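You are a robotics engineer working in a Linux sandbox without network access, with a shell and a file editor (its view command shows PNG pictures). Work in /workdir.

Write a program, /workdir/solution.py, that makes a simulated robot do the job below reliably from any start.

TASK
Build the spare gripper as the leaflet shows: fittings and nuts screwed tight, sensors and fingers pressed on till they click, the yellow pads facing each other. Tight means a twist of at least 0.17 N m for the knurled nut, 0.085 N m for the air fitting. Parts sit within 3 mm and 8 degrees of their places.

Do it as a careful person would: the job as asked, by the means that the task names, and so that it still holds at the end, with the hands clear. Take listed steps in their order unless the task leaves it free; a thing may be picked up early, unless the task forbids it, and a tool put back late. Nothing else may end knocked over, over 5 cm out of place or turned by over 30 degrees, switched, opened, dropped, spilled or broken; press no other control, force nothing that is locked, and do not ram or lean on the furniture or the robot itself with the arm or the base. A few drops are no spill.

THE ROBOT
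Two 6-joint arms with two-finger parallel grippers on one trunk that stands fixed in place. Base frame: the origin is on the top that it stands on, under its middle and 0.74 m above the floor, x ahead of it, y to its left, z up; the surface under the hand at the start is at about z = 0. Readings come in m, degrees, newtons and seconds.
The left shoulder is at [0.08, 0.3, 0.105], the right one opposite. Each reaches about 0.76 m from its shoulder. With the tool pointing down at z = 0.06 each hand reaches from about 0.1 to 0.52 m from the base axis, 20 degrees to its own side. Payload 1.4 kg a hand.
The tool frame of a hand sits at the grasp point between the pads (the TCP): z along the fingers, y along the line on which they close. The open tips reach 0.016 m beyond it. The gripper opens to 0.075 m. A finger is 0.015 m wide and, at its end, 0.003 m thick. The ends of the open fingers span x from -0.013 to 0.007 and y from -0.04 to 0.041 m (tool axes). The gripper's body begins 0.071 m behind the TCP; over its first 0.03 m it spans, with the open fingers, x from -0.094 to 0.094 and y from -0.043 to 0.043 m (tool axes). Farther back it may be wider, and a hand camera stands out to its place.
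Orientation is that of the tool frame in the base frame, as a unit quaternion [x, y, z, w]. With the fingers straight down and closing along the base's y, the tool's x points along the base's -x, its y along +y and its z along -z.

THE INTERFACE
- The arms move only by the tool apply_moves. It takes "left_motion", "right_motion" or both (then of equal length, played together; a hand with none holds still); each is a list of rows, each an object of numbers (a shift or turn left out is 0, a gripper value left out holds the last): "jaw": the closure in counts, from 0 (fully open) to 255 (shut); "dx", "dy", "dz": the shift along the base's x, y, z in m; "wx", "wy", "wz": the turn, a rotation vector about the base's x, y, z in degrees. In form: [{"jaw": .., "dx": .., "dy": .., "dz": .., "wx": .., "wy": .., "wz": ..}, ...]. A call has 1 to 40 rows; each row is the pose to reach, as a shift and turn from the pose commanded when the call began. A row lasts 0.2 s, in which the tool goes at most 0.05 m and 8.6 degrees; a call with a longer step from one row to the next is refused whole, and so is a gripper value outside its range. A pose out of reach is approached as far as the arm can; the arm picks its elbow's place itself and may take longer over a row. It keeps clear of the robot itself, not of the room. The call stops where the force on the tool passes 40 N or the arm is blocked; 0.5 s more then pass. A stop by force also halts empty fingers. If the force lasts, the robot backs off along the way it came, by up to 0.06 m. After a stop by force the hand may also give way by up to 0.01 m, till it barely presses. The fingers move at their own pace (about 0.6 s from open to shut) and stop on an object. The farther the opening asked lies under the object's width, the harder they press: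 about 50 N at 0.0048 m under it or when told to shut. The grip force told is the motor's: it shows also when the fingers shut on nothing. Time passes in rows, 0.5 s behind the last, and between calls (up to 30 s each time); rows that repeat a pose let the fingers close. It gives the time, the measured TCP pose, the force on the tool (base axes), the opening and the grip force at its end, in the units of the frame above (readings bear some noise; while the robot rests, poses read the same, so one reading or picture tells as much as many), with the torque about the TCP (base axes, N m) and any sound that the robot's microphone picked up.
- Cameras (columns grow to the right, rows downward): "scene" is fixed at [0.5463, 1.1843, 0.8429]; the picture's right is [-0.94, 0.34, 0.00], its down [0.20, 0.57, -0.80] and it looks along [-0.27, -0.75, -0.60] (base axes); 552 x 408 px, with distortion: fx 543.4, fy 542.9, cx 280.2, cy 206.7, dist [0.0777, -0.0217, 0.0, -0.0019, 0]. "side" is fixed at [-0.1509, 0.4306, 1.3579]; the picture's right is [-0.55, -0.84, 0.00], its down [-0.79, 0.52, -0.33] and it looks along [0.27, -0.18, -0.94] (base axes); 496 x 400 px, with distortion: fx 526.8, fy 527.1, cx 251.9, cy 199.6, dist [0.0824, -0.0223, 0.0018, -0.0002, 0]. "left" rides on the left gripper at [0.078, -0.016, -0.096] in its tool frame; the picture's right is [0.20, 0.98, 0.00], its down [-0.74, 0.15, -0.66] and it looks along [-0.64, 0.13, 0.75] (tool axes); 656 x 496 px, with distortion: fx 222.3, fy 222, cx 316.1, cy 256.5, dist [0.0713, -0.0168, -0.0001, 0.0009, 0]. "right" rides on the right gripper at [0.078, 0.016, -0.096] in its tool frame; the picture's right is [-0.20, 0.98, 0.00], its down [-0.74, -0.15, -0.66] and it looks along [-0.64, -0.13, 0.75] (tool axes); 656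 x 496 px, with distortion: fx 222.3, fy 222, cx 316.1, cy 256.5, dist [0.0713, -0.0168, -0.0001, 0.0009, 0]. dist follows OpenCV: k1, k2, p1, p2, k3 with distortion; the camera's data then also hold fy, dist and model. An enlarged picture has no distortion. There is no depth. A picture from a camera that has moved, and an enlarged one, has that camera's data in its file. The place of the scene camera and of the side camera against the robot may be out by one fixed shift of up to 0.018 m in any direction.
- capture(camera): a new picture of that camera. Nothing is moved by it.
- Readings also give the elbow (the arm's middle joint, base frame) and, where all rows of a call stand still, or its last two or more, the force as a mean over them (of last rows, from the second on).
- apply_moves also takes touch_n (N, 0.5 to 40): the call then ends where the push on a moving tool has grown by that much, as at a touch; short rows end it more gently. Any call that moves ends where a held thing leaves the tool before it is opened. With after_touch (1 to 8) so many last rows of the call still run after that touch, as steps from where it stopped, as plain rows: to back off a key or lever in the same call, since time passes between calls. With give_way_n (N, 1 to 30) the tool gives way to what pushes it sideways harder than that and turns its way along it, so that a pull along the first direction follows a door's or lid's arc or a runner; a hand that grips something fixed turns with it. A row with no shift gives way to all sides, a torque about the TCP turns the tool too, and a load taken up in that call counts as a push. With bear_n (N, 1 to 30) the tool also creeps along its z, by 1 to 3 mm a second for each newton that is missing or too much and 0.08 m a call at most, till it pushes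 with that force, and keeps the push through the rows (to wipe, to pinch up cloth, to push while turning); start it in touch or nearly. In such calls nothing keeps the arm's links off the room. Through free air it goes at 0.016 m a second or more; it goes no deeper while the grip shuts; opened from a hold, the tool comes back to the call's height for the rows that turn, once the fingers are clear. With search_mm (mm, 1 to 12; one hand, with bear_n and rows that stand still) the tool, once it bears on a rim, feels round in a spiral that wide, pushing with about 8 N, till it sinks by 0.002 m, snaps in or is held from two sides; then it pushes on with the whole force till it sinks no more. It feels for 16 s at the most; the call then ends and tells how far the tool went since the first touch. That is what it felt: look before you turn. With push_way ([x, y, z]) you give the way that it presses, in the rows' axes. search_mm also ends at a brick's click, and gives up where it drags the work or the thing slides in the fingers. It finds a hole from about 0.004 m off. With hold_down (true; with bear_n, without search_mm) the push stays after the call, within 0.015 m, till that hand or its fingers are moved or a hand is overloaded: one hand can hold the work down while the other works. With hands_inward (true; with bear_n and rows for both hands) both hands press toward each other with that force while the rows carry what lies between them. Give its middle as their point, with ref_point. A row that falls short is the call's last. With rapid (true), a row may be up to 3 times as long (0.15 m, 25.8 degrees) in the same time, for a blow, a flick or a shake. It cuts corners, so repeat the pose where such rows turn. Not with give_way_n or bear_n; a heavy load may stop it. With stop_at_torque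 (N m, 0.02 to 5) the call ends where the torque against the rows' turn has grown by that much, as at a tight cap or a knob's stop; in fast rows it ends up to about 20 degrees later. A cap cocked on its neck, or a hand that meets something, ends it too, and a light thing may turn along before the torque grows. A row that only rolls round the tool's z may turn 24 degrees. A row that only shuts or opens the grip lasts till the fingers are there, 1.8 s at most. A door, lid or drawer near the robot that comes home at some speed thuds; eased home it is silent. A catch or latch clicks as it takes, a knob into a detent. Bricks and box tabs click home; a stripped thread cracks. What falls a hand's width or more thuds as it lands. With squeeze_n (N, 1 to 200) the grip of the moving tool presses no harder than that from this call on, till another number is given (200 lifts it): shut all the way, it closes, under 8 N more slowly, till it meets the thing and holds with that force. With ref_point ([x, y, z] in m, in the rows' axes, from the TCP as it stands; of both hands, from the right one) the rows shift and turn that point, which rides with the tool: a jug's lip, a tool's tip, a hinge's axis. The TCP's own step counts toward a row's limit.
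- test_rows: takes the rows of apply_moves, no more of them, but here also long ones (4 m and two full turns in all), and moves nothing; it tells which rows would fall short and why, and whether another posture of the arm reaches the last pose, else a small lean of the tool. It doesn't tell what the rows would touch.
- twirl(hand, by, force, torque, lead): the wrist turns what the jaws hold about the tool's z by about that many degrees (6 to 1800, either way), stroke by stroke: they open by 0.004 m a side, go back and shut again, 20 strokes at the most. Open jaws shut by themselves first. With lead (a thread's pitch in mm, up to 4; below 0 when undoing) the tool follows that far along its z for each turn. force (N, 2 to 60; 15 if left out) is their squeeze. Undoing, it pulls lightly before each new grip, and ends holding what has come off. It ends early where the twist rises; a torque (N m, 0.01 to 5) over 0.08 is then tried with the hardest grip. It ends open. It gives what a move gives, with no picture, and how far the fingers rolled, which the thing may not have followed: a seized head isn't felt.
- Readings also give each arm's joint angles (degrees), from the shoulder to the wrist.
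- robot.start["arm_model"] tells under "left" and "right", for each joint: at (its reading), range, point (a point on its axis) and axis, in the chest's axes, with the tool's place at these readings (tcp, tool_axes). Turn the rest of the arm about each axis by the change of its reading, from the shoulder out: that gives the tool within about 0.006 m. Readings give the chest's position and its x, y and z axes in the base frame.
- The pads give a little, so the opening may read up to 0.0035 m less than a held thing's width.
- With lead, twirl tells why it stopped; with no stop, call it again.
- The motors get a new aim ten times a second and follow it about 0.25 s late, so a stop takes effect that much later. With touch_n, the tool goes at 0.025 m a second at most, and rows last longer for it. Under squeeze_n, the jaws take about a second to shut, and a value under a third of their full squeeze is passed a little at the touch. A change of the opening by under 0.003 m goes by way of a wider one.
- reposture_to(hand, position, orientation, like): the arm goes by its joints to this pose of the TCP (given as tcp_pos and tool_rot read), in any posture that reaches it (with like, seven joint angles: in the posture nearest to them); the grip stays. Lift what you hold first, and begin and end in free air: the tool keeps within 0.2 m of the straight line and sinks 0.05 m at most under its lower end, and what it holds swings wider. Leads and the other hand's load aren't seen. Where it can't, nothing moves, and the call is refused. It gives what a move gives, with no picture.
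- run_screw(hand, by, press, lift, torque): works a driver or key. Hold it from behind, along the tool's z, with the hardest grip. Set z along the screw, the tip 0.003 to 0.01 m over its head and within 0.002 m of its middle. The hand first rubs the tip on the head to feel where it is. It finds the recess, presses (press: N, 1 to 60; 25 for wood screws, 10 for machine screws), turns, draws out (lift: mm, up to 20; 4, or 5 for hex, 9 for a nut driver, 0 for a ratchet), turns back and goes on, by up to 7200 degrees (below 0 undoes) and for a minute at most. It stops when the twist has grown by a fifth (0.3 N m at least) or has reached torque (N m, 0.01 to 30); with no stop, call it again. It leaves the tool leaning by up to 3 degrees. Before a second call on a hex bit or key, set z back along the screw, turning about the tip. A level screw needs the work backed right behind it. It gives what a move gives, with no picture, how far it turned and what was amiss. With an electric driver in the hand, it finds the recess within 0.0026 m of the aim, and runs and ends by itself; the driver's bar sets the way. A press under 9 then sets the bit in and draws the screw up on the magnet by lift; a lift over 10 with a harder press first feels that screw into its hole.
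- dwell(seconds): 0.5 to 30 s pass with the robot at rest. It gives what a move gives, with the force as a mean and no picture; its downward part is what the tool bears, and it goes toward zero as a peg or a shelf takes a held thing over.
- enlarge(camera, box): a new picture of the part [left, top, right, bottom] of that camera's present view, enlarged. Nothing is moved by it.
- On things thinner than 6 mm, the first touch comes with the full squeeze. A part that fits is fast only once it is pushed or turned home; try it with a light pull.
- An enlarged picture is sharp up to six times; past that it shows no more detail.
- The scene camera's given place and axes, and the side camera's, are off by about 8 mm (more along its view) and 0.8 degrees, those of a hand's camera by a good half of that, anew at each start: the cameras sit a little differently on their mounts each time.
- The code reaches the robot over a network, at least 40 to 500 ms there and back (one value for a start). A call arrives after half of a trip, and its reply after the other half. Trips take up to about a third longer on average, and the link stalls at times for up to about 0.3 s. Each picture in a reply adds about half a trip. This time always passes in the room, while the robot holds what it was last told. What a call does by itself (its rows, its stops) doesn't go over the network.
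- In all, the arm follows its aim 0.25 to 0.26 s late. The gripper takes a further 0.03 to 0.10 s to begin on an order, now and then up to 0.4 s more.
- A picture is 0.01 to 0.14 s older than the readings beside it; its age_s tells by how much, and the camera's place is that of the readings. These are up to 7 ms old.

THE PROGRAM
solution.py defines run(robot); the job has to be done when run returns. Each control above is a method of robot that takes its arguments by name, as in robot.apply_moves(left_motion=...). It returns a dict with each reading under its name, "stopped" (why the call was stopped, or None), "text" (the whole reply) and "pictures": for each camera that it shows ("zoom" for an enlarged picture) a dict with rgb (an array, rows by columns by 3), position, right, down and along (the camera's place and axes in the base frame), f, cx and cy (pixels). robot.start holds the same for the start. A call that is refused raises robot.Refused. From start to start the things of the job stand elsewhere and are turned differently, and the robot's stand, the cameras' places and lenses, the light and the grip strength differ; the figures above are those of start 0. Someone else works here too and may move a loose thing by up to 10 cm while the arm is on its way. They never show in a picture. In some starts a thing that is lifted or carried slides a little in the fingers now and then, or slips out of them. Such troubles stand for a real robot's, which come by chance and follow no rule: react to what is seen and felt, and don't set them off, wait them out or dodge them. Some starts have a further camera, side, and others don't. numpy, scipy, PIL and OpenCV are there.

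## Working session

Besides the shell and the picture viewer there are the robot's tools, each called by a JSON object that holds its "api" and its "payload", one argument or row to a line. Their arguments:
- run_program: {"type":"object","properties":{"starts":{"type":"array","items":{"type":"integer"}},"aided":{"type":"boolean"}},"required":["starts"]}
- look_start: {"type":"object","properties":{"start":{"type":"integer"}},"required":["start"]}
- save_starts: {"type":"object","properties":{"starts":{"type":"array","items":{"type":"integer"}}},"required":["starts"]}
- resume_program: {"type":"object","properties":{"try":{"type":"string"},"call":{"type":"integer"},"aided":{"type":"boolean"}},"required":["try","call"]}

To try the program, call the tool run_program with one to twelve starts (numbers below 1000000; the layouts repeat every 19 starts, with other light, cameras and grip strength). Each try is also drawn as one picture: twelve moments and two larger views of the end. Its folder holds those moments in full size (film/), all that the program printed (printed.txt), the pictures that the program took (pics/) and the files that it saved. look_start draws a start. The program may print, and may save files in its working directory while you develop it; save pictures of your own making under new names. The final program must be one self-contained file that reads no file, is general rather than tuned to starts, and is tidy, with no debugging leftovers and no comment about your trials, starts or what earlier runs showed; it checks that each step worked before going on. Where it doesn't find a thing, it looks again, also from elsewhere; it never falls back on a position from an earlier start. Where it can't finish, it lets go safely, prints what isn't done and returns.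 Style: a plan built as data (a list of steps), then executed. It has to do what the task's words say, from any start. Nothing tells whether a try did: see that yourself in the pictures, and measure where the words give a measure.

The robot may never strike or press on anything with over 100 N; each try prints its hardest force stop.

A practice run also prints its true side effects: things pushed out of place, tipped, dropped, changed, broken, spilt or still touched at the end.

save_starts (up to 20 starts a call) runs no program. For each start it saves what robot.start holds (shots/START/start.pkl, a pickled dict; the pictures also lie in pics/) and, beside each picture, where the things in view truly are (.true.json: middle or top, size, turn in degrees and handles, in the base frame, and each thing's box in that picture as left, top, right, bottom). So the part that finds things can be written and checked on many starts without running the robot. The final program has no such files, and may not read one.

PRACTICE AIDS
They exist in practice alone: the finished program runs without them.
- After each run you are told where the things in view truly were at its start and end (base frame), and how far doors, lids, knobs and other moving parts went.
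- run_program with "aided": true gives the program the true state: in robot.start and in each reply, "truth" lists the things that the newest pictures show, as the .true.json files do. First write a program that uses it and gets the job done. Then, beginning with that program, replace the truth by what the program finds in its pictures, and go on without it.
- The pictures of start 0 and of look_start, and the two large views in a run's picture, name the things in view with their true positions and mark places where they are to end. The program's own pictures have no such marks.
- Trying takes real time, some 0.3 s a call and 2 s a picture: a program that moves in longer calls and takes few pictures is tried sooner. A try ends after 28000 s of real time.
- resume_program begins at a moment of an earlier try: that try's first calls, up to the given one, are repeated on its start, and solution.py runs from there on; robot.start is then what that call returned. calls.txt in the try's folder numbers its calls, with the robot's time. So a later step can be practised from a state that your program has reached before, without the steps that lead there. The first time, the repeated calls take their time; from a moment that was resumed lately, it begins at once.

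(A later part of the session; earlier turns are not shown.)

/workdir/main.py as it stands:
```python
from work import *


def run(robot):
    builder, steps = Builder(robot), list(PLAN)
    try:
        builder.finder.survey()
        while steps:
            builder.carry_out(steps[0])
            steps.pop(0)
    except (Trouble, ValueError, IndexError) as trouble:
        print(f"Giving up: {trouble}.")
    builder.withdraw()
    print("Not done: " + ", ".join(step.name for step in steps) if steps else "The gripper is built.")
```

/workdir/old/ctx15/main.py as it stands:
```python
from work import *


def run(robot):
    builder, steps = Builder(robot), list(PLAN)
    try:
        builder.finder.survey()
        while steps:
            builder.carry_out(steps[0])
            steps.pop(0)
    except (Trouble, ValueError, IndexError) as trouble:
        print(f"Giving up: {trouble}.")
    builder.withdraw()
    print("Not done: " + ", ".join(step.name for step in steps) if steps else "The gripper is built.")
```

```bash
cd /workdir; grep -v "travel\|housing \[\|held" runs/043_start356/log.txt | cut -c1-220 | head -60
```

```text
[10 633s] inspect cover 0 (292, 369) -> 0 [380.28 372.27  12.86] proof 0.7 true [0.7 1.7] yaw 166.0 tilt 175
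[10 633s] found cover 0 [384.01 374.35  16.  ] 164 0.7 true [-3.  -0.4] yaw 166.0 tilt 175
[22 659s] rummage cover [354. 414. 344. 404.] -> [382.77 373.11   9.82] 5 1.27 true [-1.8  0.9] yaw 166.0 tilt 175
[24 686s] see cover [-1.96  0.25  5.89 -3.17  1.02 -0.75] 0.58 0.65
[24 686s] route left 7.2 lean 0 None
[24 686s] eased [ 0.  0. -0.  0.  0.  0.]
[27 690s] see cover [-0.65  1.91 -0.49  0.27 -0.08  0.17] 0.54 0.59
[29 693s] at grasp [-0.23  0.82  0.87  0.3  -0.09  0.01] true [ 0.8 -1.5] yaw 166.0 tilt 175
[30 694s] gripped p [380.74 374.74  27.02] lag [-0.2 -0.1  0.1] f [ 0.  -0.6 -0.3] tq [0.03 0.04 0.03] w 55.4 g 59 
[47 714s] try 0 settled [-0.07 -0.13  0.02] landed [-0.48  0.35 23.9 ] end [-0.48  0.35 23.9  -0.44  0.36 -0.04] f [-2.1 -0.1  4.2] 
[57 725s] try 1 settled [-0.27 -0.02 -0.64] landed [-0.65  0.97 23.69] end [-0.65  0.97 23.69 -0.97  0.87  0.02] f [-1.6  1.6  5.2] 
[62 731s] try 2 settled [-0.27 -0.38 -0.15] landed [-0.23  0.02 23.73] end [-0.23  0.02 23.73 -0.6   0.24 -0.16] f [-0.4  1.7  1.7] 
[67 737s] try 3 settled [-0.31  0.21 -0.93] landed [ 0.23  1.57 23.59] end [ 0.23  1.57 23.59 -0.41  0.25  0.19] f [-0.9 -0.5  7.1] 
[74 746s] try 4 settled [-0.01  0.05 -0.37] landed [-0.3   0.78 23.5 ] end [-0.3   0.78 23.5  -1.06  0.49 -0.23] f [-1.4 -0.1  3.6] 
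[80 752s] try 5 settled [0.4  0.07 0.22] landed [ 1.46 -0.29 23.88] end [ 1.46 -0.29 23.88 -0.29  0.42  0.07] f [-1.4  0.4  4.5] 
[85 758s] try 6 settled [-0.01  0.36 -0.74] landed [ 0.19  0.7  23.79] end [ 0.19  0.7  23.79 -0.52  0.29 -0.28] f [-1.9  0.   4.7] 
[91 765s] try 7 settled [ 0.13  0.15 -0.61] landed [-0.57 -0.83 23.59] end [-0.57 -0.83 23.59 -0.48  0.31 -0.05] f [-1.3  0.4  5.2] 
[97 772s] try 8 settled [0.02 0.42 0.05] landed [ 1.51  1.41 24.03] end [ 1.51  1.41 24.03 -0.33  0.44  0.2 ] f [-2.6  0.8  3.4] 
[105 781s] try 9 settled [ 0.49  0.14 -0.54] landed [-1.46 -0.19 23.81] end [-1.46 -0.19 23.81 -0.61  0.52  0.21] f [-1.1  0.3  4.8] 
[112 789s] try 10 settled [-0.26  0.26 -0.24] landed [ 1.66 -0.32 23.91] end [ 1.66 -0.32 23.91 -0.81  0.59 -0.46] f [ 2.  -0.9  5.1] 
[120 798s] try 11 settled [ 0.18  0.22 -0.72] landed [ 1.22  1.37 23.51] end [ 1.22  1.37 23.51 -1.37  0.46  0.15] f [0.3 0.  5.2] 
[130 809s] try 12 settled [-0.43 -0.18 -0.39] landed [-1.49 -0.2  23.55] end [-1.49 -0.2  23.55 -0.5   0.74 -0.31] f [-2.   0.9  4.1] 
[138 818s] try 13 settled [ 0.06 -0.18  0.09] landed [ 1.47  0.82 23.83] end [ 1.47  0.82 23.83 -0.58  0.59  0.38] f [-2.2  0.9  4.8] 
[138 818s] TROUBLE the cover doesn't go in in ['mount', 'fetch', 'lower']
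[147 832s] set down [-0.46 -0.5  -0.37  0.03  0.02 -0.03]
[153 838s] see cover [-0.54 -0.17 -0.57  0.14 -0.24  0.12] 0.53 0.62
[153 838s] route left 12.9 lean 0 None
[153 838s] eased [0. 0. 0. 0. 0. 0.]
[156 841s] see cover [ 0.06 -0.26 -0.48 -0.19 -0.2  -0.08] 0.53 0.55
[158 843s] at grasp [ 0.51  0.53 -0.03 -0.1  -0.16 -0.11] true [2.9 1.6] yaw 90.0 tilt 180
[159 845s] gripped p [129.62 -76.71  16.79] lag [ 0.8 -0.6  0.6] f [ 0.5 -0.3  0.4] tq [ 0.04  0.07 -0.03] w 55.6 g 59 
[172 864s] try 0 settled [-0.07 -0.34  0.37] landed [ 0.16  0.33 23.37] end [ 0.16  0.33 23.37 -0.48 -0.21 -0.06] f [-1.5  0.7  4.9] 
[180 873s] try 1 settled [-0.5  -0.15  0.5 ] landed [ 1.09  0.68 22.9 ] end [ 1.09  0.68 22.9  -0.9  -0.24 -0.24] f [-1.7  1.   3.3] 
[189 883s] try 2 settled [ 0.22 -0.14 -0.18] landed [ 0.51  0.85 22.82] end [ 0.51  0.85 22.82 -0.68 -0.27 -0.25] f [-2.2  0.2  5.1] 
[194 889s] try 3 settled [-0.02 -0.46 -0.5 ] landed [ 0.25  0.31 23.1 ] end [ 0.25  0.31 23.1  -1.12  0.12  0.03] f [-1.2  1.1  4.4] 
[199 895s] try 4 settled [ 0.04 -0.28  0.15] landed [ 0.9   1.55 23.39] end [ 0.9   1.55 23.39 -0.55 -0.21 -0.07] f [-1.9  0.8  5.1] 
[205 902s] try 5 settled [-0.46 -0.23 -0.6 ] landed [-0.22  1.2  23.12] end [-0.22  1.2  23.12 -0.87  0.03 -0.08] f [-1.7  0.4  4.8] 
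[209 907s] try 6 settled [ 0.02 -0.47 -0.17] landed [ 1.27 -0.71 22.96] end [ 1.27 -0.71 22.96 -0.97 -0.16 -0.31] f [-1.3  1.3  4.7] 
[216 915s] try 7 settled [ 0.38 -0.24  0.66] landed [ 1.49  1.31 23.31] end [ 1.49  1.31 23.31 -0.76 -0.41 -0.11] f [-1.8  0.8  5.4] 
[225 925s] try 8 settled [-0.02  0.13  0.6 ] landed [-0.66 -0.26 23.22] end [-0.66 -0.26 23.22 -1.18 -0.09  0.07] f [-1.6 -0.1  3.8] 
[229 930s] try 9 settled [-0.33 -0.13 -0.98] landed [ 1.66  0.26 22.91] end [ 1.66  0.26 22.91 -0.72 -0.09  0.03] f [-2.1  0.6  4.6] 
[238 940s] try 10 settled [-1.42  0.03 -0.23] landed [-0.04  2.56 23.34] end [-0.04  2.56 23.34 -1.05 -0.15 -0.24] f [-1.9  0.7  5.2] 
[243 946s] try 11 settled [-0.07 -0.1  -0.49] landed [ 0.14 -0.5  23.2 ] end [ 0.14 -0.5  23.2  -0.91 -0.24  0.01] f [-1.   0.2  4.9] 
[250 954s] try 12 settled [ 0.3  -0.02  0.6 ] landed [ 1.69  1.81 23.03] end [ 1.69  1.81 23.03 -0.27  0.09 -0.03] f [-1.   1.7  4.9] 
[260 964s] try 13 settled [0.3  0.23 0.68] landed [-1.    0.11 22.91] end [-1.    0.11 22.91 -1.1  -0.23 -0.16] f [-3.6  1.9  3.7] 
[260 964s] TROUBLE the cover doesn't go in in ['mount', 'fetch', 'lower']
[269 978s] set down [-0.36  0.5  -0.38 -0.03 -0.19 -0.03]
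[275 984s] see cover [-0.79 -0.45  0.06 -0.29  0.29  0.07] 0.53 0.56
[275 984s] route left 27.6 lean 0 None
[275 984s] eased [ 0.  0. -0.  0.  0.  0.]
[279 989s] see cover [-0.62 -0.07 -0.18 -0.16  0.18  0.07] 0.52 0.58
[280 990s] at grasp [-0.36 -0.62  0.88  0.08  0.04  0.07] true [2.5 1. ] yaw -180.0 tilt 180
[281 992s] gripped p [128.02 -74.42  15.84] lag [-0.4 -0.6  0.5] f [ 0.8  0.1 -0.1] tq [-0.04 -0.04  0.01] w 55.7 g 59 
[294 1011s] try 0 settled [-0.17  0.31 -0.49] landed [ 0.13  1.34 24.01] end [ 0.13  1.34 24.01 -0.82  0.7  -0.06] f [-1.9  1.3  4.4] 
[303 1021s] try 1 settled [0.04 0.09 0.3 ] landed [-0.14 -0.07 23.94] end [-0.14 -0.07 23.94 -1.07  0.33  0.09] f [-2.9  1.4  3.5] 
[309 1028s] try 2 settled [-0.24 -0.07 -0.76] landed [ 0.27  0.42 23.91] end [ 0.27  0.42 23.91 -0.62  0.4  -0.1 ] f [-2.1  1.9  4.8] 
[319 1039s] try 3 settled [-0.01 -0.07 -0.37] landed [ 0.    1.1  23.72] end [ 0.    1.1  23.72 -0.68  0.51  0.29] f [-1.1  0.7  5.1] 
[326 1047s] try 4 settled [ 0.23 -0.11  0.21] landed [-2.09  0.55 23.8 ] end [-2.09  0.55 23.8  -1.01  0.77  0.05] f [-2.6  1.   3.6] 
[333 1055s] try 5 settled [-0.1   0.42 -0.66] landed [ 0.6   0.41 24.08] end [ 0.6   0.41 24.08 -0.7   0.71 -0.13] f [-2.5  0.6  4.3] 
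[338 1061s] try 6 settled [ 0.1  -0.15  0.46] landed [-0.94  1.06 23.72] end [-0.94  1.06 23.72 -0.39  0.26  0.01] f [-1.2  0.3  3.7] 
```

```bash
cd /workdir; ls; cat cfg.py; echo ----; cat x12.py; echo ----; cat mk.py; echo ----; cat fin.py; wc -l $(sed 's/$/.py/' modules.txt) main.py 2>/dev/null; cat modules.txt
```

```text
an1.py
arm.py
cache
cal1.py
cal2.py
cam.py
cfg.py
cov.py
debug.py
dev.py
e1.py
ed.py
fc.py
ff.py
ff2.py
fh.pkl
fh.py
fh2.pkl
fh2.py
fin.py
final.py
find.py
fp.py
geo.py
geo1.py
hand.py
kin.py
kinds.py
lg.sh
lr.sh
main.py
memlog.sh
mk.py
mk.sh
modules.txt
mont.py
off.py
old
pd.py
pg.pkl
pg.py
pics
pl.py
plan.py
plot.py
r21.sh
rect.py
replay.py
room.py
route.py
runs
shapes.py
sheet.py
shots
show.py
sight.py
solution.py
st.py
start0
t1.py
t10.py
t11.py
t12.py
t13.py
t14.py
t15.py
t16.py
t17.py
t2.py
t20.py
t21.py
t22.py
t23.py
t24.py
t25.py
t26.py
t3.py
t30.py
t31.py
t32.py
t4.py
t40.py
t41.py
t42.py
t5.py
t50.py
t51.py
t52.py
t53.py
t54.py
t55.py
t56.py
t57.py
t58.py
t59.py
t6.py
t60.py
t61.py
t62.py
t63.py
t64.py
t65.py
t66.py
t67.py
t68.py
t69.py
t7.py
t70.py
t71.py
t72.py
t73.py
t74.py
t75.py
t76.py
t77.py
t78.py
t79.py
t8.py
t80.py
t81.py
t82.py
t83.py
t84.py
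t85.py
t86.py
t87.py
t88.py
t89.py
t9.py
t90.py
t91.py
t92.py
t93.py
t94.py
t95.py
t96.py
t97.py
tools.py
truth.py
tumble.py
v
vd.py
vis.py
work.py
x0.py
x1.py
x10.py
x11.py
x12.py
x13.py
x2.py
x3.py
x4.py
x5.py
x6.py
x7.py
x8.py
x9.py
CK,STEP,PLACE,HOUSING='042_start356/ck_s.pk',7,(290,350,80),None
----
def verdict(robot,steps):
    robot.capture(camera='scene')
    print('VERDICT',' '.join(f"{s.kind[:3]}{truth_of(s).split(' H ')[0][4:].replace(' yaw ','y').replace(' tilt ','t').replace(' ',',')}" for s in steps))
def run(robot):
    robot=begin(robot); B=restore(CK); room=B.room; ROBOT.n=0
    for h in room.hands: h.take(robot.start); h.aim=h.read; h.hold=None
    for s in PLAN[:STEP]:
        part=room.all(s.kind)[0]; room.parts.remove(part); Seat(part,s,room.housing,None)
    part=room.all(PLAN[STEP].kind)[0]; room.parts.remove(part); B.finder.forget(part,np.array(PLACE,float))
    if HOUSING: room.housing.put(flat(*HOUSING)@flat(0,2.5,TOP),room.housing.stance,(2,2,1))
    try: B.carry_out(PLAN[STEP])
    except Exception as e: say('FAILED',repr(e),[f'{f.name}:{f.lineno}' for f in traceback.extract_tb(e.__traceback__)]); B.withdraw()
    verdict(robot,PLAN[:STEP+1])
----
#!/usr/bin/env python3
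import sys,re
mods=open('/workdir/modules.txt').read().split()
src=''
for f in mods+['debug.py']+sys.argv[1:]:
    t=open('/workdir/'+f).read(); t=re.sub(r'^from (%s) import \*\n'%'|'.join(m[:-3] for m in mods),'',t,flags=re.M); src+=t+'\n\n'
open('/workdir/solution.py','w').write(src); compile(src,'s','exec')
----
#!/usr/bin/env python3
# builds the final solution.py from the modules, without the logging
import ast,re,builtins
mods=open('/workdir/modules.txt').read().split()+['main.py']
TITLES={'vis.py':'Pictures, shapes and the fitting of edges','shapes.py':'The shapes of the parts and of the robot','sight.py':'Colours and sightings',
 'kinds.py':'Parts and calibration','arm.py':'Kinematics','hand.py':'One arm with its camera','room.py':'Obstacles and ways','tumble.py':'Parts in odd poses','find.py':'Finding the parts',
 'route.py':'Choosing hands and grasps','plan.py':'The plan, in the order of the leaflet','work.py':'Carrying out the plan'}
HEAD='''"""Builds the spare gripper as its leaflet shows.

The hand cameras find the parts by colour and edges, and calibrate the soft arms on the way. Each step of PLAN picks a
part, brings it over its site, lowers it while one picture shows both part and housing, screws or presses it home and
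checks it. After any trouble the step starts over from where things are. Lengths are in mm, angles in degrees.
"""
'''
def logs(n):
    if isinstance(n,ast.Expr) and isinstance(n.value,ast.Call) and getattr(n.value.func,'id','') in ('say','note','state'): return True
    return isinstance(n,(ast.If,ast.For)) and not n.orelse and all(map(logs,n.body))
src=HEAD
for f in mods:
    t=open('/workdir/'+f).read(); lines=t.split('\n'); drop=set()
    for n in ast.walk(ast.parse(t)):
        if isinstance(n,ast.stmt) and logs(n): drop|=set(range(n.lineno-1,n.end_lineno))
    t='\n'.join(l for i,l in enumerate(lines) if i not in drop and not l.endswith('# debug'))
    t=re.sub(r'^from (%s) import \*\n'%'|'.join(m[:-3] for m in mods),'',t,flags=re.M).strip('\n')
    gapl='\n\n\n' if re.match('class|def|@',t) else '\n\n'
    src+=(f'# {"-"*4} {TITLES[f]} '.ljust(120,'-')+gapl if f in TITLES else '')+t+'\n\n\n'
src=src.rstrip('\n')+'\n'; tree=ast.parse(src); open('/workdir/solution.py','w').write(src); open('/workdir/final.py','w').write(src)
loads={n.id for n in ast.walk(tree) if isinstance(n,ast.Name) and isinstance(n.ctx,ast.Load)}; attrs={n.attr for n in ast.walk(tree) if isinstance(n,ast.Attribute) and isinstance(n.ctx,ast.Load)}
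defs=set(dir(builtins))
for n in ast.walk(tree):
    if isinstance(n,(ast.FunctionDef,ast.ClassDef)):
        defs.add(n.name)
        if n.name not in loads|attrs and not n.name.startswith('__') and n.name!='run': print('unused def',n.name)
    if isinstance(n,ast.alias):
        defs.add(n.asname or n.name)
        if (n.asname or n.name) not in loads: print('unused import',n.name)
    if isinstance(n,ast.arg): defs.add(n.arg)
    if isinstance(n,ast.ExceptHandler): defs.add(n.name)
    if isinstance(n,ast.Name) and isinstance(n.ctx,ast.Store): defs.add(n.id)
    if isinstance(n,ast.Attribute) and isinstance(n.ctx,ast.Store) and n.attr not in attrs: print('unused attr',n.attr,n.lineno)
    if isinstance(n,ast.FunctionDef):
        L={m.id for m in ast.walk(n) if isinstance(m,ast.Name) and isinstance(m.ctx,ast.Load)}
        for m in ast.walk(n):
            v=m.id if isinstance(m,ast.Name) and isinstance(m.ctx,ast.Store) else m.arg if isinstance(m,ast.arg) else None
            if v and v not in L and v not in('_','self'): print('unused',v,'in',n.name)
print('undefined',loads-defs); print(len(src.split('\n')),'lines; long:',[i+1 for i,l in enumerate(src.split('\n')) if len(l)>130])
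    73 geo.py
   267 vis.py
   103 shapes.py
   227 sight.py
   200 kinds.py
    77 arm.py
   225 hand.py
   195 room.py
    97 tumble.py
   247 find.py
   188 route.py
    47 plan.py
    14 main.py
  1960 total
geo.py vis.py shapes.py sight.py kinds.py arm.py hand.py room.py tumble.py find.py route.py plan.py work.py
```

```bash
cd /workdir; cat work.py; cat main.py
```

```text
from plan import *

RESTING, LEANING = (4, 4, 1.5, 0.5, 0.5, 10), (4, 4, 2.5, 3, 3, 5)  # how far a part's pose may be off, in mm and degrees


class Hold:
    """A part in a hand, with its pose in the tool's frame."""

    def __init__(self, hand, part, at, grip=None):
        """Shuts the fingers on a part that is at a pose."""
        self.hand, self.part, self.grip = hand, part, grip or GRIPS[part.kind.name]
        self.grasp = inv(hand.tool) @ at
        self.grasp[1, 3] -= carry(self.grasp, self.grip.point)[1]
        up = hand.tool[2, :3]
        self.prior, self.doubt = self.grasp, np.diag([0.3, 0.3, 0.3, 0.8, 1.0, 1.5]) ** 2
        self.doubt[:3, :3] += 2.0 ** 2 * np.outer(np.cross(Y, up), np.cross(Y, up)) + 0.5 ** 2 * np.outer(up, up)
        opening = hand.width
        hand.grip(0)
        if hand.width < 3 or abs(hand.width + 1 - self.grip.width) > (4.5 if at[2, 2] > 0.9 else 8):
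            state(hand, "missed")
            hand.grip(opening)
            raise Lost(part)
        hand.hold = self

    @property
    def at(self):
        return self.hand.tool @ self.grasp

    @property
    def balls(self):
        points = np.r_[self.part.shape.corners()[::2], self.part.shape.points[::12]]
        return np.c_[carry(self.grasp, points), np.zeros(len(points))]

    def tool_for(self, at):
        return at @ inv(self.grasp)

    def look(self):
        self.measure(self.hand.look(carry(self.at, self.part.kind.middle), 2.2 * self.part.kind.reach), 6)

    def measure(self, view, span=3):
        """Finds the part between the fingers; what the pick told about it counts unless the part has slid since."""
        kind = self.part.kind
        sighting = seek(view, kind.shape, view.tool @ self.grasp, (2, 2, 2, 3, 3, 8), span, by="match")
        note("held", view, kind.shape, sighting.at, sighting.match)
        seen, axes = inv(view.tool) @ sighting.at, np.kron(np.eye(2), view.tool[:3, :3].T)
        ray = seen[:3, 3] - self.hand.mount()[:3, 3]
        noise = 9 * axes @ sighting.noise @ axes.T + np.diag([0.1, 0.1, 0.1, 0.3, 0.3, 0.3]) ** 2
        noise[:3, :3] += np.outer(ray, ray) * (0.2 / kind.reach) ** 2
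        news = gap(seen @ kind.spin(seen, self.prior), self.prior)
        surprise = news @ np.linalg.solve(self.doubt + noise, news)
        if sighting.match > 0.35:
            slid = np.diag([4, 0.3, 4, 1, 8, 2]) ** 2
            doubt = self.doubt + slid * (surprise > 30)
            self.grasp = nudge(self.prior, doubt @ np.linalg.solve(doubt + noise, news))
        say("held", round(sighting.match, 2), "news", news, "surprise", round(surprise, 1), "taken", gap(self.grasp, self.prior))


def misplacement(view, kind, step, housing, before):
    """How far a part is seen from its site, but for what the line of sight leaves open, and how well its edges match."""
    sighting = seek(view, kind.shape, housing @ step.site, (1.5, 1.5, 2, 0.7, 0.7, 6), 4, [(before, housing, -0.6)],
                    (-20, 0, 20) if kind.period == 60 else (0,), "match")
    note("check", view, kind.shape, sighting.at, sighting.match)
    offset = gap(inv(housing) @ sighting.at, step.site)[:3]
    ray = unit(carry(inv(housing), view.pose[:3, 3]) - step.site[:3, 3])
    weights = np.array([0.3 if step.slides else 1.0, 1.0, 0.6]) ** 2
    return offset - ray * (weights @ (offset * ray)) / (weights @ ray ** 2 + 0.05), sighting.match


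class Seat:
    """The present step's part from the moment that it is in the housing."""

    def __init__(self, part, step, housing, grasp):
        self.part, self.grasp, self.height, self.before = part, grasp, step.rest, housing.kind
        self.turned, self.fast, self.doubts, self.misses = 0.0, False, 0, 0
        shape = Shape().join(housing.shape, pose())
        shape.join(part.shape, step.site, edges=part.kind.period != 60 and not step.slides, walls=not step.slides)
        housing.kind = Kind("housing", 1, shape, "grey", 360, [TOP])


class Builder:
    """Carries out the steps of the plan."""

    def __init__(self, robot):
        self.room = Room(robot)
        self.finder = Finder(self.room)
        self.seat = None

    def see(self, hand, part, span, spins=(0,)):
        """Looks at a resting part from close by and corrects its pose."""
        view = hand.look(part.middle, 1.6 * part.kind.reach + 3 * span)
        screens = neighbours(part.kind, part.at, self.room.parts)
        sighting = (seek(view, part.shape, part.at, LEANING, span / 2, screens, by="match") if part.odd else
                    seek(view, part.shape, part.at, RESTING, span, screens, spins))
        note("see", view, part.shape, sighting.at, sighting.match)
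        say("see", part.kind.name, gap(sighting.at, part.at), round(sighting.match, 2), round(sighting.worth, 2))
        if sighting.match + 0.3 * sighting.worth < 0.48:
            raise Lost(part)
        if part.odd:
            part.put(sighting.at, part.kind.odd_stance(sighting.at), (0, 0, 0))
        else:
            part.put(pose(part.at[:3, 3], sighting.at[:3, :3]), part.stance, (5, 5, 20))
            part.learn(sighting, np.inf)

    def see_housing(self, hand, guess, site, span, size=160, stir=1.5):
        """The housing's pose as this hand's camera sees it now, and the view; stir is how far it may have been pushed."""
        housing = self.room.housing
        view = hand.look(carry(guess, 0.7 * site[:3, 3] * (1, 1, 0)), size)
        screens = [(hand.hold.part.shape, hand.hold.at, 1.5)] if hand.hold else []
        sighting = seek(view, housing.shape, guess, (3, 3, 3, 1, 1, 3), span, screens, by="match")
        if sighting.match < 0.5:
            sighting = seek(view, housing.shape, guess, (3, 3, 3, 1, 1, 3), 14, screens, (0, -6, 6, -12, 12), "match")
        note("housing", view, housing.shape, sighting.at, sighting.match)
        say("housing", gap(sighting.at, guess), round(sighting.match, 2))
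        if sighting.match < 0.35:
            raise Lost(housing)
        self.room.calibration.loosen(housing.slot, stir)
        housing.learn(sighting, np.inf)
        return view.pose @ sighting.relative, view

    def pick(self, part, step):
        """Takes up a part; gives the hold and the route that it was taken for."""
        room, route = self.room, plan_route(self.room, part, step)
        for left in (2, 1, 0):
            hand, grip, grasp = route.hand, route.grip, part.at @ route.grasp
            room.approach(hand, grasp, grip.hover + 17, grip.opening)
            self.see(hand, part, 14, part.kind.spins(part.stance))
            route = plan_route(room, part, step) if left else route
            if route.hand is hand and route.grip is grip and near(part.at @ route.grasp, grasp, 16, 16):
                break
        say("route", hand.side, round(route.cost, 1), "lean", round(np.degrees(np.arccos(-route.grasp[2, 2].clip(-1, 1)))), route.stance and route.goal[:3, 3])
        grasp = inv(part.at) @ eased(room, part, route)
        if route.goal is None: say("PINCH", grip.point, grip.width, grip.line)
        say("eased", gap(grasp, route.grasp))
        jaws = (part.at @ grasp)[:3, 1]
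        poised = hand.lifted(pose(-grip.hover * jaws[2] * jaws) @ part.at @ grasp, grip.hover)
        hand.line(poised)
        hand.settle(poised, 2.0, 3)
        hand.line(part.at @ grasp, pace=12)
        self.see(hand, part, 5)
        error = hand.settle(part.at @ grasp, 1.2)
        say("at grasp", error, true_gap(part))
        if error[2] < -4:
            raise Blocked(f"the fingers don't get down to the {part.kind.name}")
        hold, way = Hold(hand, part, part.at, grip), way_out(room, part)
        state(hand, "gripped")
        room.parts.remove(part)
        if way.any():
            say("WAY OUT", way)
            hand.shift(way, pace=6)
        hand.shift(Z * 10, pace=8)
        hand.line(hand.lifted(hand.tool, 22))
        hold.look()
        return hold, route

    def set_down(self, hold, goal, stance):
        hand, part = hold.hand, hold.part
        self.room.approach(hand, hold.tool_for(goal), 25)
        hold.look()
        hand.line(pose(Z * 5) @ hold.tool_for(goal))
        hand.settle(pose(Z * 4) @ hold.tool_for(goal), 1.5, 3, tilt=1.0)
        hand.shift(-Z * 10, pace=3, rest=1)
        say("set down", gap(hold.at, goal))
        part.put(hold.at @ part.kind.spin(hold.at, goal), stance, (3, 3, 10))
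        self.room.parts.append(part)
        self.let_go(hold, hold.grip.opening)

    def put_aside(self, hold):
        """Sets a held part down on the nearest free spot."""
        hand = hold.hand
        options = [(at @ hold.part.kind.spin(at, hold.at), stance) for at, stance in free_rests(self.room, hold.part)]
        tools = np.array([hold.tool_for(at) for at, _ in options])
        hand.hold = None
        clear, height = self.room.clearance(hand, tools, hold.grip.opening)
        hand.hold = hold
        costs = (np.linalg.norm(tools[:, :3, 3] - hand.tool[:3, 3], axis=1) + 20 * (12 - np.nan_to_num(clear)).clip(0)
                 + 1000 * (hand.margin(tools) < 3) + 1000 * (height < -1) + 10 * self.room.aversion(hand, tools))
        self.set_down(hold, *options[costs.argmin()])

    def release(self, hand, opening):
        """Eases the push on a held part and opens the fingers."""
        if hand.hold:
            hand.line(pose(-Z) @ hand.tool)
            hand.grip(opening)

    def let_go(self, hold, opening):
        hand = hold.hand
        self.release(hand, opening)
        hand.shift(Z * 14, pace=8)
        hand.line(hand.lifted(hand.tool, hold.grip.hover))

    def fetch(self, step):
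        """Brings a part into its site, by way of the table where one carry can't do it."""
        room = self.room
        self.finder.require(step.kind)
        part = min(room.all(step.kind), key=lambda part: best_route(room, part, step).cost - 100 * min(part.worth, 0.58))
        for _ in range(6):
            hold, route = self.pick(part, step)
            if route.goal is None:
                self.put_aside(hold)
            elif route.stance:
                self.set_down(hold, route.goal, route.stance)
            else:
                break
        else:
            raise Trouble(f"the {step.name} can't be brought to the housing")
        hand, entry = hold.hand, pose(Z * step.entry) @ route.goal
        room.approach(hand, hold.tool_for(room.housing.at @ entry), 22)
        housing = self.align(hold, room.housing.at, step, 12)
        hand.line(hand.lifted(hold.tool_for(housing @ entry), 9))
        housing = self.lower(hold, step, route.goal, housing, step.entry)
        self.seat = Seat(part, step, room.housing, route.grasp)
        return hold, housing

    def align(self, hold, housing, step, span=3):
        """Sees the held part and the housing in one picture; gives the housing's pose."""
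        housing, view = self.see_housing(hold.hand, housing, step.site, span, max(140, 2 * hold.part.kind.reach))
        hold.measure(view)
        return housing

    def range_error(self, hold, housing, step, height):
        """A picture tells little of distances along the line of sight; a part that rests at a known height does.

        Gives the housing's pose as it is seen, and the shift that it needs.
        """
        housing = self.align(hold, housing, step)
        ray = hold.at[:3, 3] - (hold.hand.tool @ hold.hand.mount())[:3, 3]
        excess = gap(inv(housing) @ hold.at, step.site)[2] - height
        say("range", step.kind, round(excess, 2), gap(inv(housing) @ hold.at, step.site)[:3])
        return housing, ray / ray[2] * np.clip(excess, -4.5, 4.5)

    def lower(self, hold, step, site, housing, level):
        """Lowers a part from a level above its site till it sits, or till its thread or catch begins."""
        hand, point, lead = hold.hand, hold.grasp[:3, 3], np.zeros(3)
        tilt = 0.5 if hold.part.kind.reach < 30 else 0.8 if hold.part.kind.reach < 60 else 1.3
        hand.heard, sits = "", step.rest + min(2.5, (step.entry - step.rest) / 2 - 0.3)
        ahead = unit((hold.at[:3, 3] - (hand.tool @ hand.mount())[:3, 3]) * (1, 1, 0))

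        def above(height, aside=np.zeros(3)):
            return hold.tool_for(pose(lead + aside + Z * height) @ housing @ site)

        def offset():
            return gap(inv(pose(lead) @ housing) @ hold.at, site)

        for attempt in range(14):
            if attempt % 5 == 0 and level > step.entry - 3.5 and hold.part.kind.period < 90:
                beside = above(step.entry + 3, 5 * unit(hand.tool[:3, 1] * (1, 1, 0)))
                hand.line(beside, pace=8)
                hand.settle(beside, 1.2, 3, point, tilt)
                hand.dip(10)
                housing, lead = self.range_error(hold, housing, step, step.entry)
                level, lead = step.entry, lead + 0.5 * ahead
                hand.dip(-8, pace=4)
            hand.line(above(level + 3), pace=5)
            hand.settle(above(level + 3), 1.0, 3, point, tilt)
            housing = self.align(hold, housing, step)
            spiral = 0.55 * np.cos(2.4 * attempt) * ahead + 0.35 * np.sin(2.4 * attempt) * np.cross(Z, ahead)
            aside = spiral * attempt ** 0.5 * (attempt > 1)
            error = hand.settle(hand.dipped(above(level, aside), -2), 0.6, 6, point, tilt)
            hand.dip(min(level - step.rest + 7, 11) - error[2])
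            landed = offset()  # debug
            if sits < offset()[2] < level - 2:
                hand.line(above(step.rest - 5), pace=3, rest=1)
            say("try", attempt, "settled", error[:3], "landed", landed[:3], "end", offset(), "f", hand.force, hand.heard)
            if offset()[2] < sits or "snap" in hand.heard:
                return pose(lead) @ housing
            level = offset()[2]
        raise Trouble(f"the {step.name} doesn't go in")

    def regrip(self, step):
        """Takes hold again of the part in the housing; gives the hold and the housing's pose."""
        room, grip, seat = self.room, GRIPS[step.kind], self.seat
        costs = site_costs(room, step)
        side, lean, yaw = np.unravel_index(costs.argmin(), costs.shape)
        hand, site, seat.grasp = room.hands[side], pose(Z * seat.height) @ step.site, grip.tools[lean, yaw]
        room.approach(hand, room.housing.at @ site @ seat.grasp, grip.hover + 17, grip.width + step.play)
        housing = room.housing.at
        for rise in (grip.hover, 0):
            housing, offset, match = self.judge(hand, step, housing)
            at = housing @ pose(X * offset[0] * (step.slides and match > 0.33)) @ site
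            hand.line(hand.lifted(at @ seat.grasp, rise), pace=10)
            if hand.settle(hand.lifted(at @ seat.grasp, rise), 1.0, 3)[2] < -4:
                raise Blocked(f"the fingers don't get down to the {step.name}")
        try:
            hold = Hold(hand, seat.part, at)
        except Lost:
            seat.misses += 1
            if seat.misses < 3 and match > 0.33:
                raise Trouble(f"the fingers miss the {step.name}") from None
            self.seat, room.housing.kind = None, seat.before
            raise Dropped(seat.part, hand.tool[:3, 3]) from None
        if not (step.thread or seat.fast):
            housing = self.lower(hold, step, step.site, housing, seat.height)
        return hold, housing

    def press(self, hold, step):
        hand = hold.hand
        for force in (8, 12, 16, 22):
            if "snap" in hand.heard:
                break
            hand.play([hand.aim] * 8, bear_n=force, push_way=[0, 0, -1])
            say("press", force, hand.force, hand.heard)
        if "snap" not in hand.heard:
            raise Trouble(f"the {step.name} didn't click")
        self.seat.height, self.seat.fast = 0.0, True

    def centre(self, hold, step, housing):
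        """Slides a seated part to its place along the housing, looking at it with the fingers open."""
        hand, slack, last = hold.hand, 0.3, np.inf
        for left in range(4, -1, -1):
            self.release(hand, hold.grip.width + step.play)
            housing, offset, match = self.judge(hand, step, housing)
            say("centre", offset, round(match, 2), truth_of(step))
            if abs(offset[0]) < 0.9 or match < 0.33 or not left:
                return housing
            slack, last = slack + 0.6 * (abs(offset[0] - last) < 0.6), offset[0]
            hold = Hold(hand, hold.part, housing @ pose(X * offset[0]) @ step.site)
            off = gap(inv(housing) @ hold.at, step.site)[0]
            hand.settle(pose(-(off + np.clip(3 * off, -slack, slack)) * housing[:3, 0]) @ hand.tool, 0.7, 3, tilt=0.2)

    def screw(self, hold, step, housing):
        """Turns a part in, stroke by stroke, till the twist has risen at the end of the thread."""
        hand, thread, seat = hold.hand, step.thread, self.seat
        full, halted = 360 * thread.length / thread.pitch, False
        for _ in range(60):
            start, centre, heading = hand.tool, hold.at[:3, 3], yaw_of(housing)
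            forth = min(self.stroke_room(hold, step, housing)[1], max(full + 60 - seat.turned, 40))
            self.spin(hand, start, centre, -forth, 12, 5.0, stop_at_torque=1.4 * thread.twist)
            done = wrap(-angles(hand.tool @ inv(start))[2] - 90) + 90
            seat.turned += done
            seat.height = max(thread.length - seat.turned / 360 * thread.pitch, 0.0)
            say("stroke", round(forth), round(seat.turned), gap(inv(housing) @ hold.at, step.site)[:3], hand.force, hand.torque[2], bool(hand.stopped), hand.heard, truth_of(step))
            if hand.stopped and (abs(seat.turned - full) < 60 or halted and done < 35):
                break
            halted = bool(hand.stopped)
            hand.grip(hold.grip.width + step.play)
            housing, _ = self.see_housing(hand, housing, step.site, 5, stir=3.0)
            if wrap(heading - yaw_of(housing)) > 6 and seat.turned > full - 60:
                break
            if seat.turned > full + 720:
                raise Trouble(f"the {step.name} turns without getting tight")
            hold, housing = self.turn_back(hold, step, housing)
        else:
            raise Trouble(f"there is no room to turn the {step.name}")
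        seat.height, seat.fast = 0.0, True
        return housing

    def on_axis(self, hold, step, housing, turn_by=0):
        """The pose of the seated part and the tool's pose on it, both turned as the hand is and by so much more."""
        site, grasp = housing @ pose(Z * self.seat.height) @ step.site, self.seat.grasp
        at = site @ flat(0, 0, 0, yaw_of(inv(site) @ hold.hand.tool @ inv(grasp)) + turn_by)
        return at, at @ grasp

    def turn_back(self, hold, step, housing):
        """Turns the open hand back round a screw and takes hold again, of a hexagon by its flats."""
        hand, back = hold.hand, self.stroke_room(hold, step, housing)[0]
        back = back // 60 * 60 if hold.part.kind.period and back > 60 else back
        at, tool = self.on_axis(hold, step, housing)
        self.spin(hand, tool, at[:3, 3], back, 15)
        housing, _ = self.see_housing(hand, housing, step.site, 5, stir=0.2)
        at, tool = self.on_axis(hold, step, housing)
        hand.settle(tool, 0.8, 3)
        return Hold(hand, hold.part, at), housing

    def stroke_room(self, hold, step, housing):
        """How far the hand can turn round a seated part: against the clock and with it."""
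        hand = hold.hand
        tools = np.array([self.on_axis(hold, step, housing, angle)[1] for angle in np.arange(-180, 181, 5)])
        held, hand.hold = hand.hold, None
        clear = self.room.clearance(hand, tools, hold.grip.width + step.play)[0]
        hand.hold = held
        for least in (0.5, -0.7, -2):
            free = (hand.margin(tools) > 3) & (clear > least)
            free[34:39] = True
            ways = [5 * int(np.cumprod(way).sum()) for way in (free[37:], free[35::-1])]
            if sum(ways) >= 70:
                break
        return ways

    def spin(self, hand, start, centre, by, pace, sink=0.0, **options):
        """Turns the tool from a pose about an upright axis; on the way it is aimed lower by sink."""
        count = int(abs(by) / pace + 0.999) or 1
        turns = [flat(*centre, by * (i + 1) / count) @ pose(-centre) @ start for i in range(count)]
        tools = [pose(-Z * sink) @ tool for tool in turns] + [pose(-Z * sink / 4) @ turns[-1]]
        hand.play([hand.reading(tool) for tool in tools], rapid=True, **options)
        self.room.calibration.loosen(hand.share[:6], 0.08)

    def judge(self, hand, step, housing):
        """The housing's pose, how far the seated part is from its site and how well it is seen."""
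        kind = self.seat.part.kind
        housing, view = self.see_housing(hand, housing, step.site, 8, max(160, 2.2 * kind.reach), 3.0)
        return housing, *misplacement(view, kind, step, housing, self.seat.before.shape)

    def check(self, hand, step, housing):
        """Sees whether the part sits in its site, again from farther up if in doubt; one felt there twice over passes."""
        seat = self.seat
        for look in range(3):
            if look:
                hand.line(hand.lifted(hand.tool, 10))
            housing, offset, match = self.judge(hand, step, housing)
            say("CHECK", step.kind, offset, round(match, 2), truth_of(step))
            if match > 0.33 and np.linalg.norm(offset) < (3.5 if step.slides else 2.5):
                return
        if seat.doubts < 2:
            seat.doubts += 1
            seat.height = 0.0 if seat.fast or match < 0.33 else np.clip(2 * offset[2], 0, 5)
            raise Trouble(f"the {step.name} isn't seen in its place")

    def mount(self, step):
        """Brings a part to its site and fastens it there."""
        self.finder.require("housing")
        for hand in self.room.hands:
            if hand.hold:
                self.put_aside(hand.hold)
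        hold, housing = self.regrip(step) if self.seat else self.fetch(step)
        if step.thread:
            housing = self.screw(hold, step, housing)
        if step.click and not self.seat.fast:
            self.press(hold, step)
        if step.slides:
            housing = self.centre(hold, step, housing)
        self.let_go(hold, hold.grip.width + step.play)
        self.check(hold.hand, step, housing)

    def back_off(self):
        """Takes the hands up and away from whatever they were working on."""
        for hand in self.room.hands:
            if hand.hold and self.seat:
                self.let_go(hand.hold, hand.hold.grip.width + 9)
            elif hand.tool[2, 3] < 130:
                hand.allow(1.0)
                hand.shift(Z * 14, pace=8)
                hand.line(hand.lifted(hand.tool, 25), pace=12)

    def carry_out(self, step):
        """Does one step, starting over from where things are after any trouble."""
        self.seat = None
        for attempt in range(12):
            try:
                if attempt:
                    self.back_off()
                return self.mount(step)
            except Hopeless:
                raise
            except (Trouble, ValueError, IndexError) as trouble:
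                print(f"{step.name}: {trouble}")
                say("TROUBLE", trouble, "in", [f.name for f in traceback.extract_tb(trouble.__traceback__)][1:])
                if isinstance(trouble, (Lost, Dropped)) and not (self.seat and trouble.part is self.seat.part):
                    self.finder.forget(trouble.part, trouble.place)
                if self.room.intent:
                    self.room.shunned.append((*self.room.intent, 80 if isinstance(trouble, Blocked) else 15))
                    self.room.intent = None
        raise Hopeless(f"the {step.name} went wrong too often")

    def withdraw(self):
        """Lets go safely of whatever is still held and takes both hands clear."""
        with suppress(Trouble):
            self.back_off()
        for hand in self.room.hands:
            with suppress(Trouble):
                if hand.hold:
                    self.put_aside(hand.hold)
            with suppress(Trouble):
                self.room.park(hand)
from work import *


def run(robot):
    builder, steps = Builder(robot), list(PLAN)
    try:
        builder.finder.survey()
        while steps:
            builder.carry_out(steps[0])
            steps.pop(0)
    except (Trouble, ValueError, IndexError) as trouble:
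        print(f"Giving up: {trouble}.")
    builder.withdraw()
    print("Not done: " + ", ".join(step.name for step in steps) if steps else "The gripper is built.")
```

```bash
cd /workdir; echo "CK,STEP,PLACE,HOUSING='042_start350/ck_s.pk',2,(175,0,80),None" > cfg.py; ./mk.py cfg.py x12.py; ls runs | tail -20; sed -n 255,285p runs/040_start350/calls.txt | cut -c1-200; head -50 runs/040_start350/printed.txt
```

```text
039_start343
039_start344
039_start345
039_start346
039_start347
040_start348
040_start349
040_start350
040_start351
040_start352
040_start353
040_start354
040_start355
040_start356
040_start357
040_start358
040_start359
042_start350
042_start356
043_start356
255 457.5 s apply_moves
256 457.7 s enlarge
257 459.1 s apply_moves
258 460.0 s apply_moves
259 461.3 s apply_moves
260 461.5 s enlarge
261 462.8 s apply_moves
262 463.9 s apply_moves
263 465.0 s apply_moves
264 465.9 s apply_moves
265 466.3 s enlarge
266 473.1 s apply_moves
267 474.2 s apply_moves
268 475.3 s apply_moves
269 483.0 s apply_moves
270 486.4 s apply_moves
271 486.6 s enlarge
272 489.0 s apply_moves
273 489.2 s enlarge
274 493.3 s apply_moves
275 493.5 s enlarge
276 496.3 s apply_moves
277 501.5 s apply_moves
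278 501.7 s enlarge
279 510.6 s apply_moves
280 514.2 s apply_moves
281 514.4 s enlarge
282 517.2 s apply_moves
283 517.4 s enlarge
284 521.3 s apply_moves
285 521.5 s enlarge
pinion: there is no clear way for the right arm
pinion: there is no clear way for the left arm
pinion: the pinion has left the fingers
pinion: the fingers don't get down to the pinion
pinion: the pinion isn't where it was
pinion: the fingers don't get down to the pinion
pinion: the fingers don't get down to the pinion
pinion: the pinion isn't where it was
Giving up: the pinion can't be found.
Not done: pinion, first toothed jaw, second toothed jaw, first dowel pin, second dowel pin, cover, first knurled nut, second knurled nut, first sensor, second sensor, first finger, second finger
```

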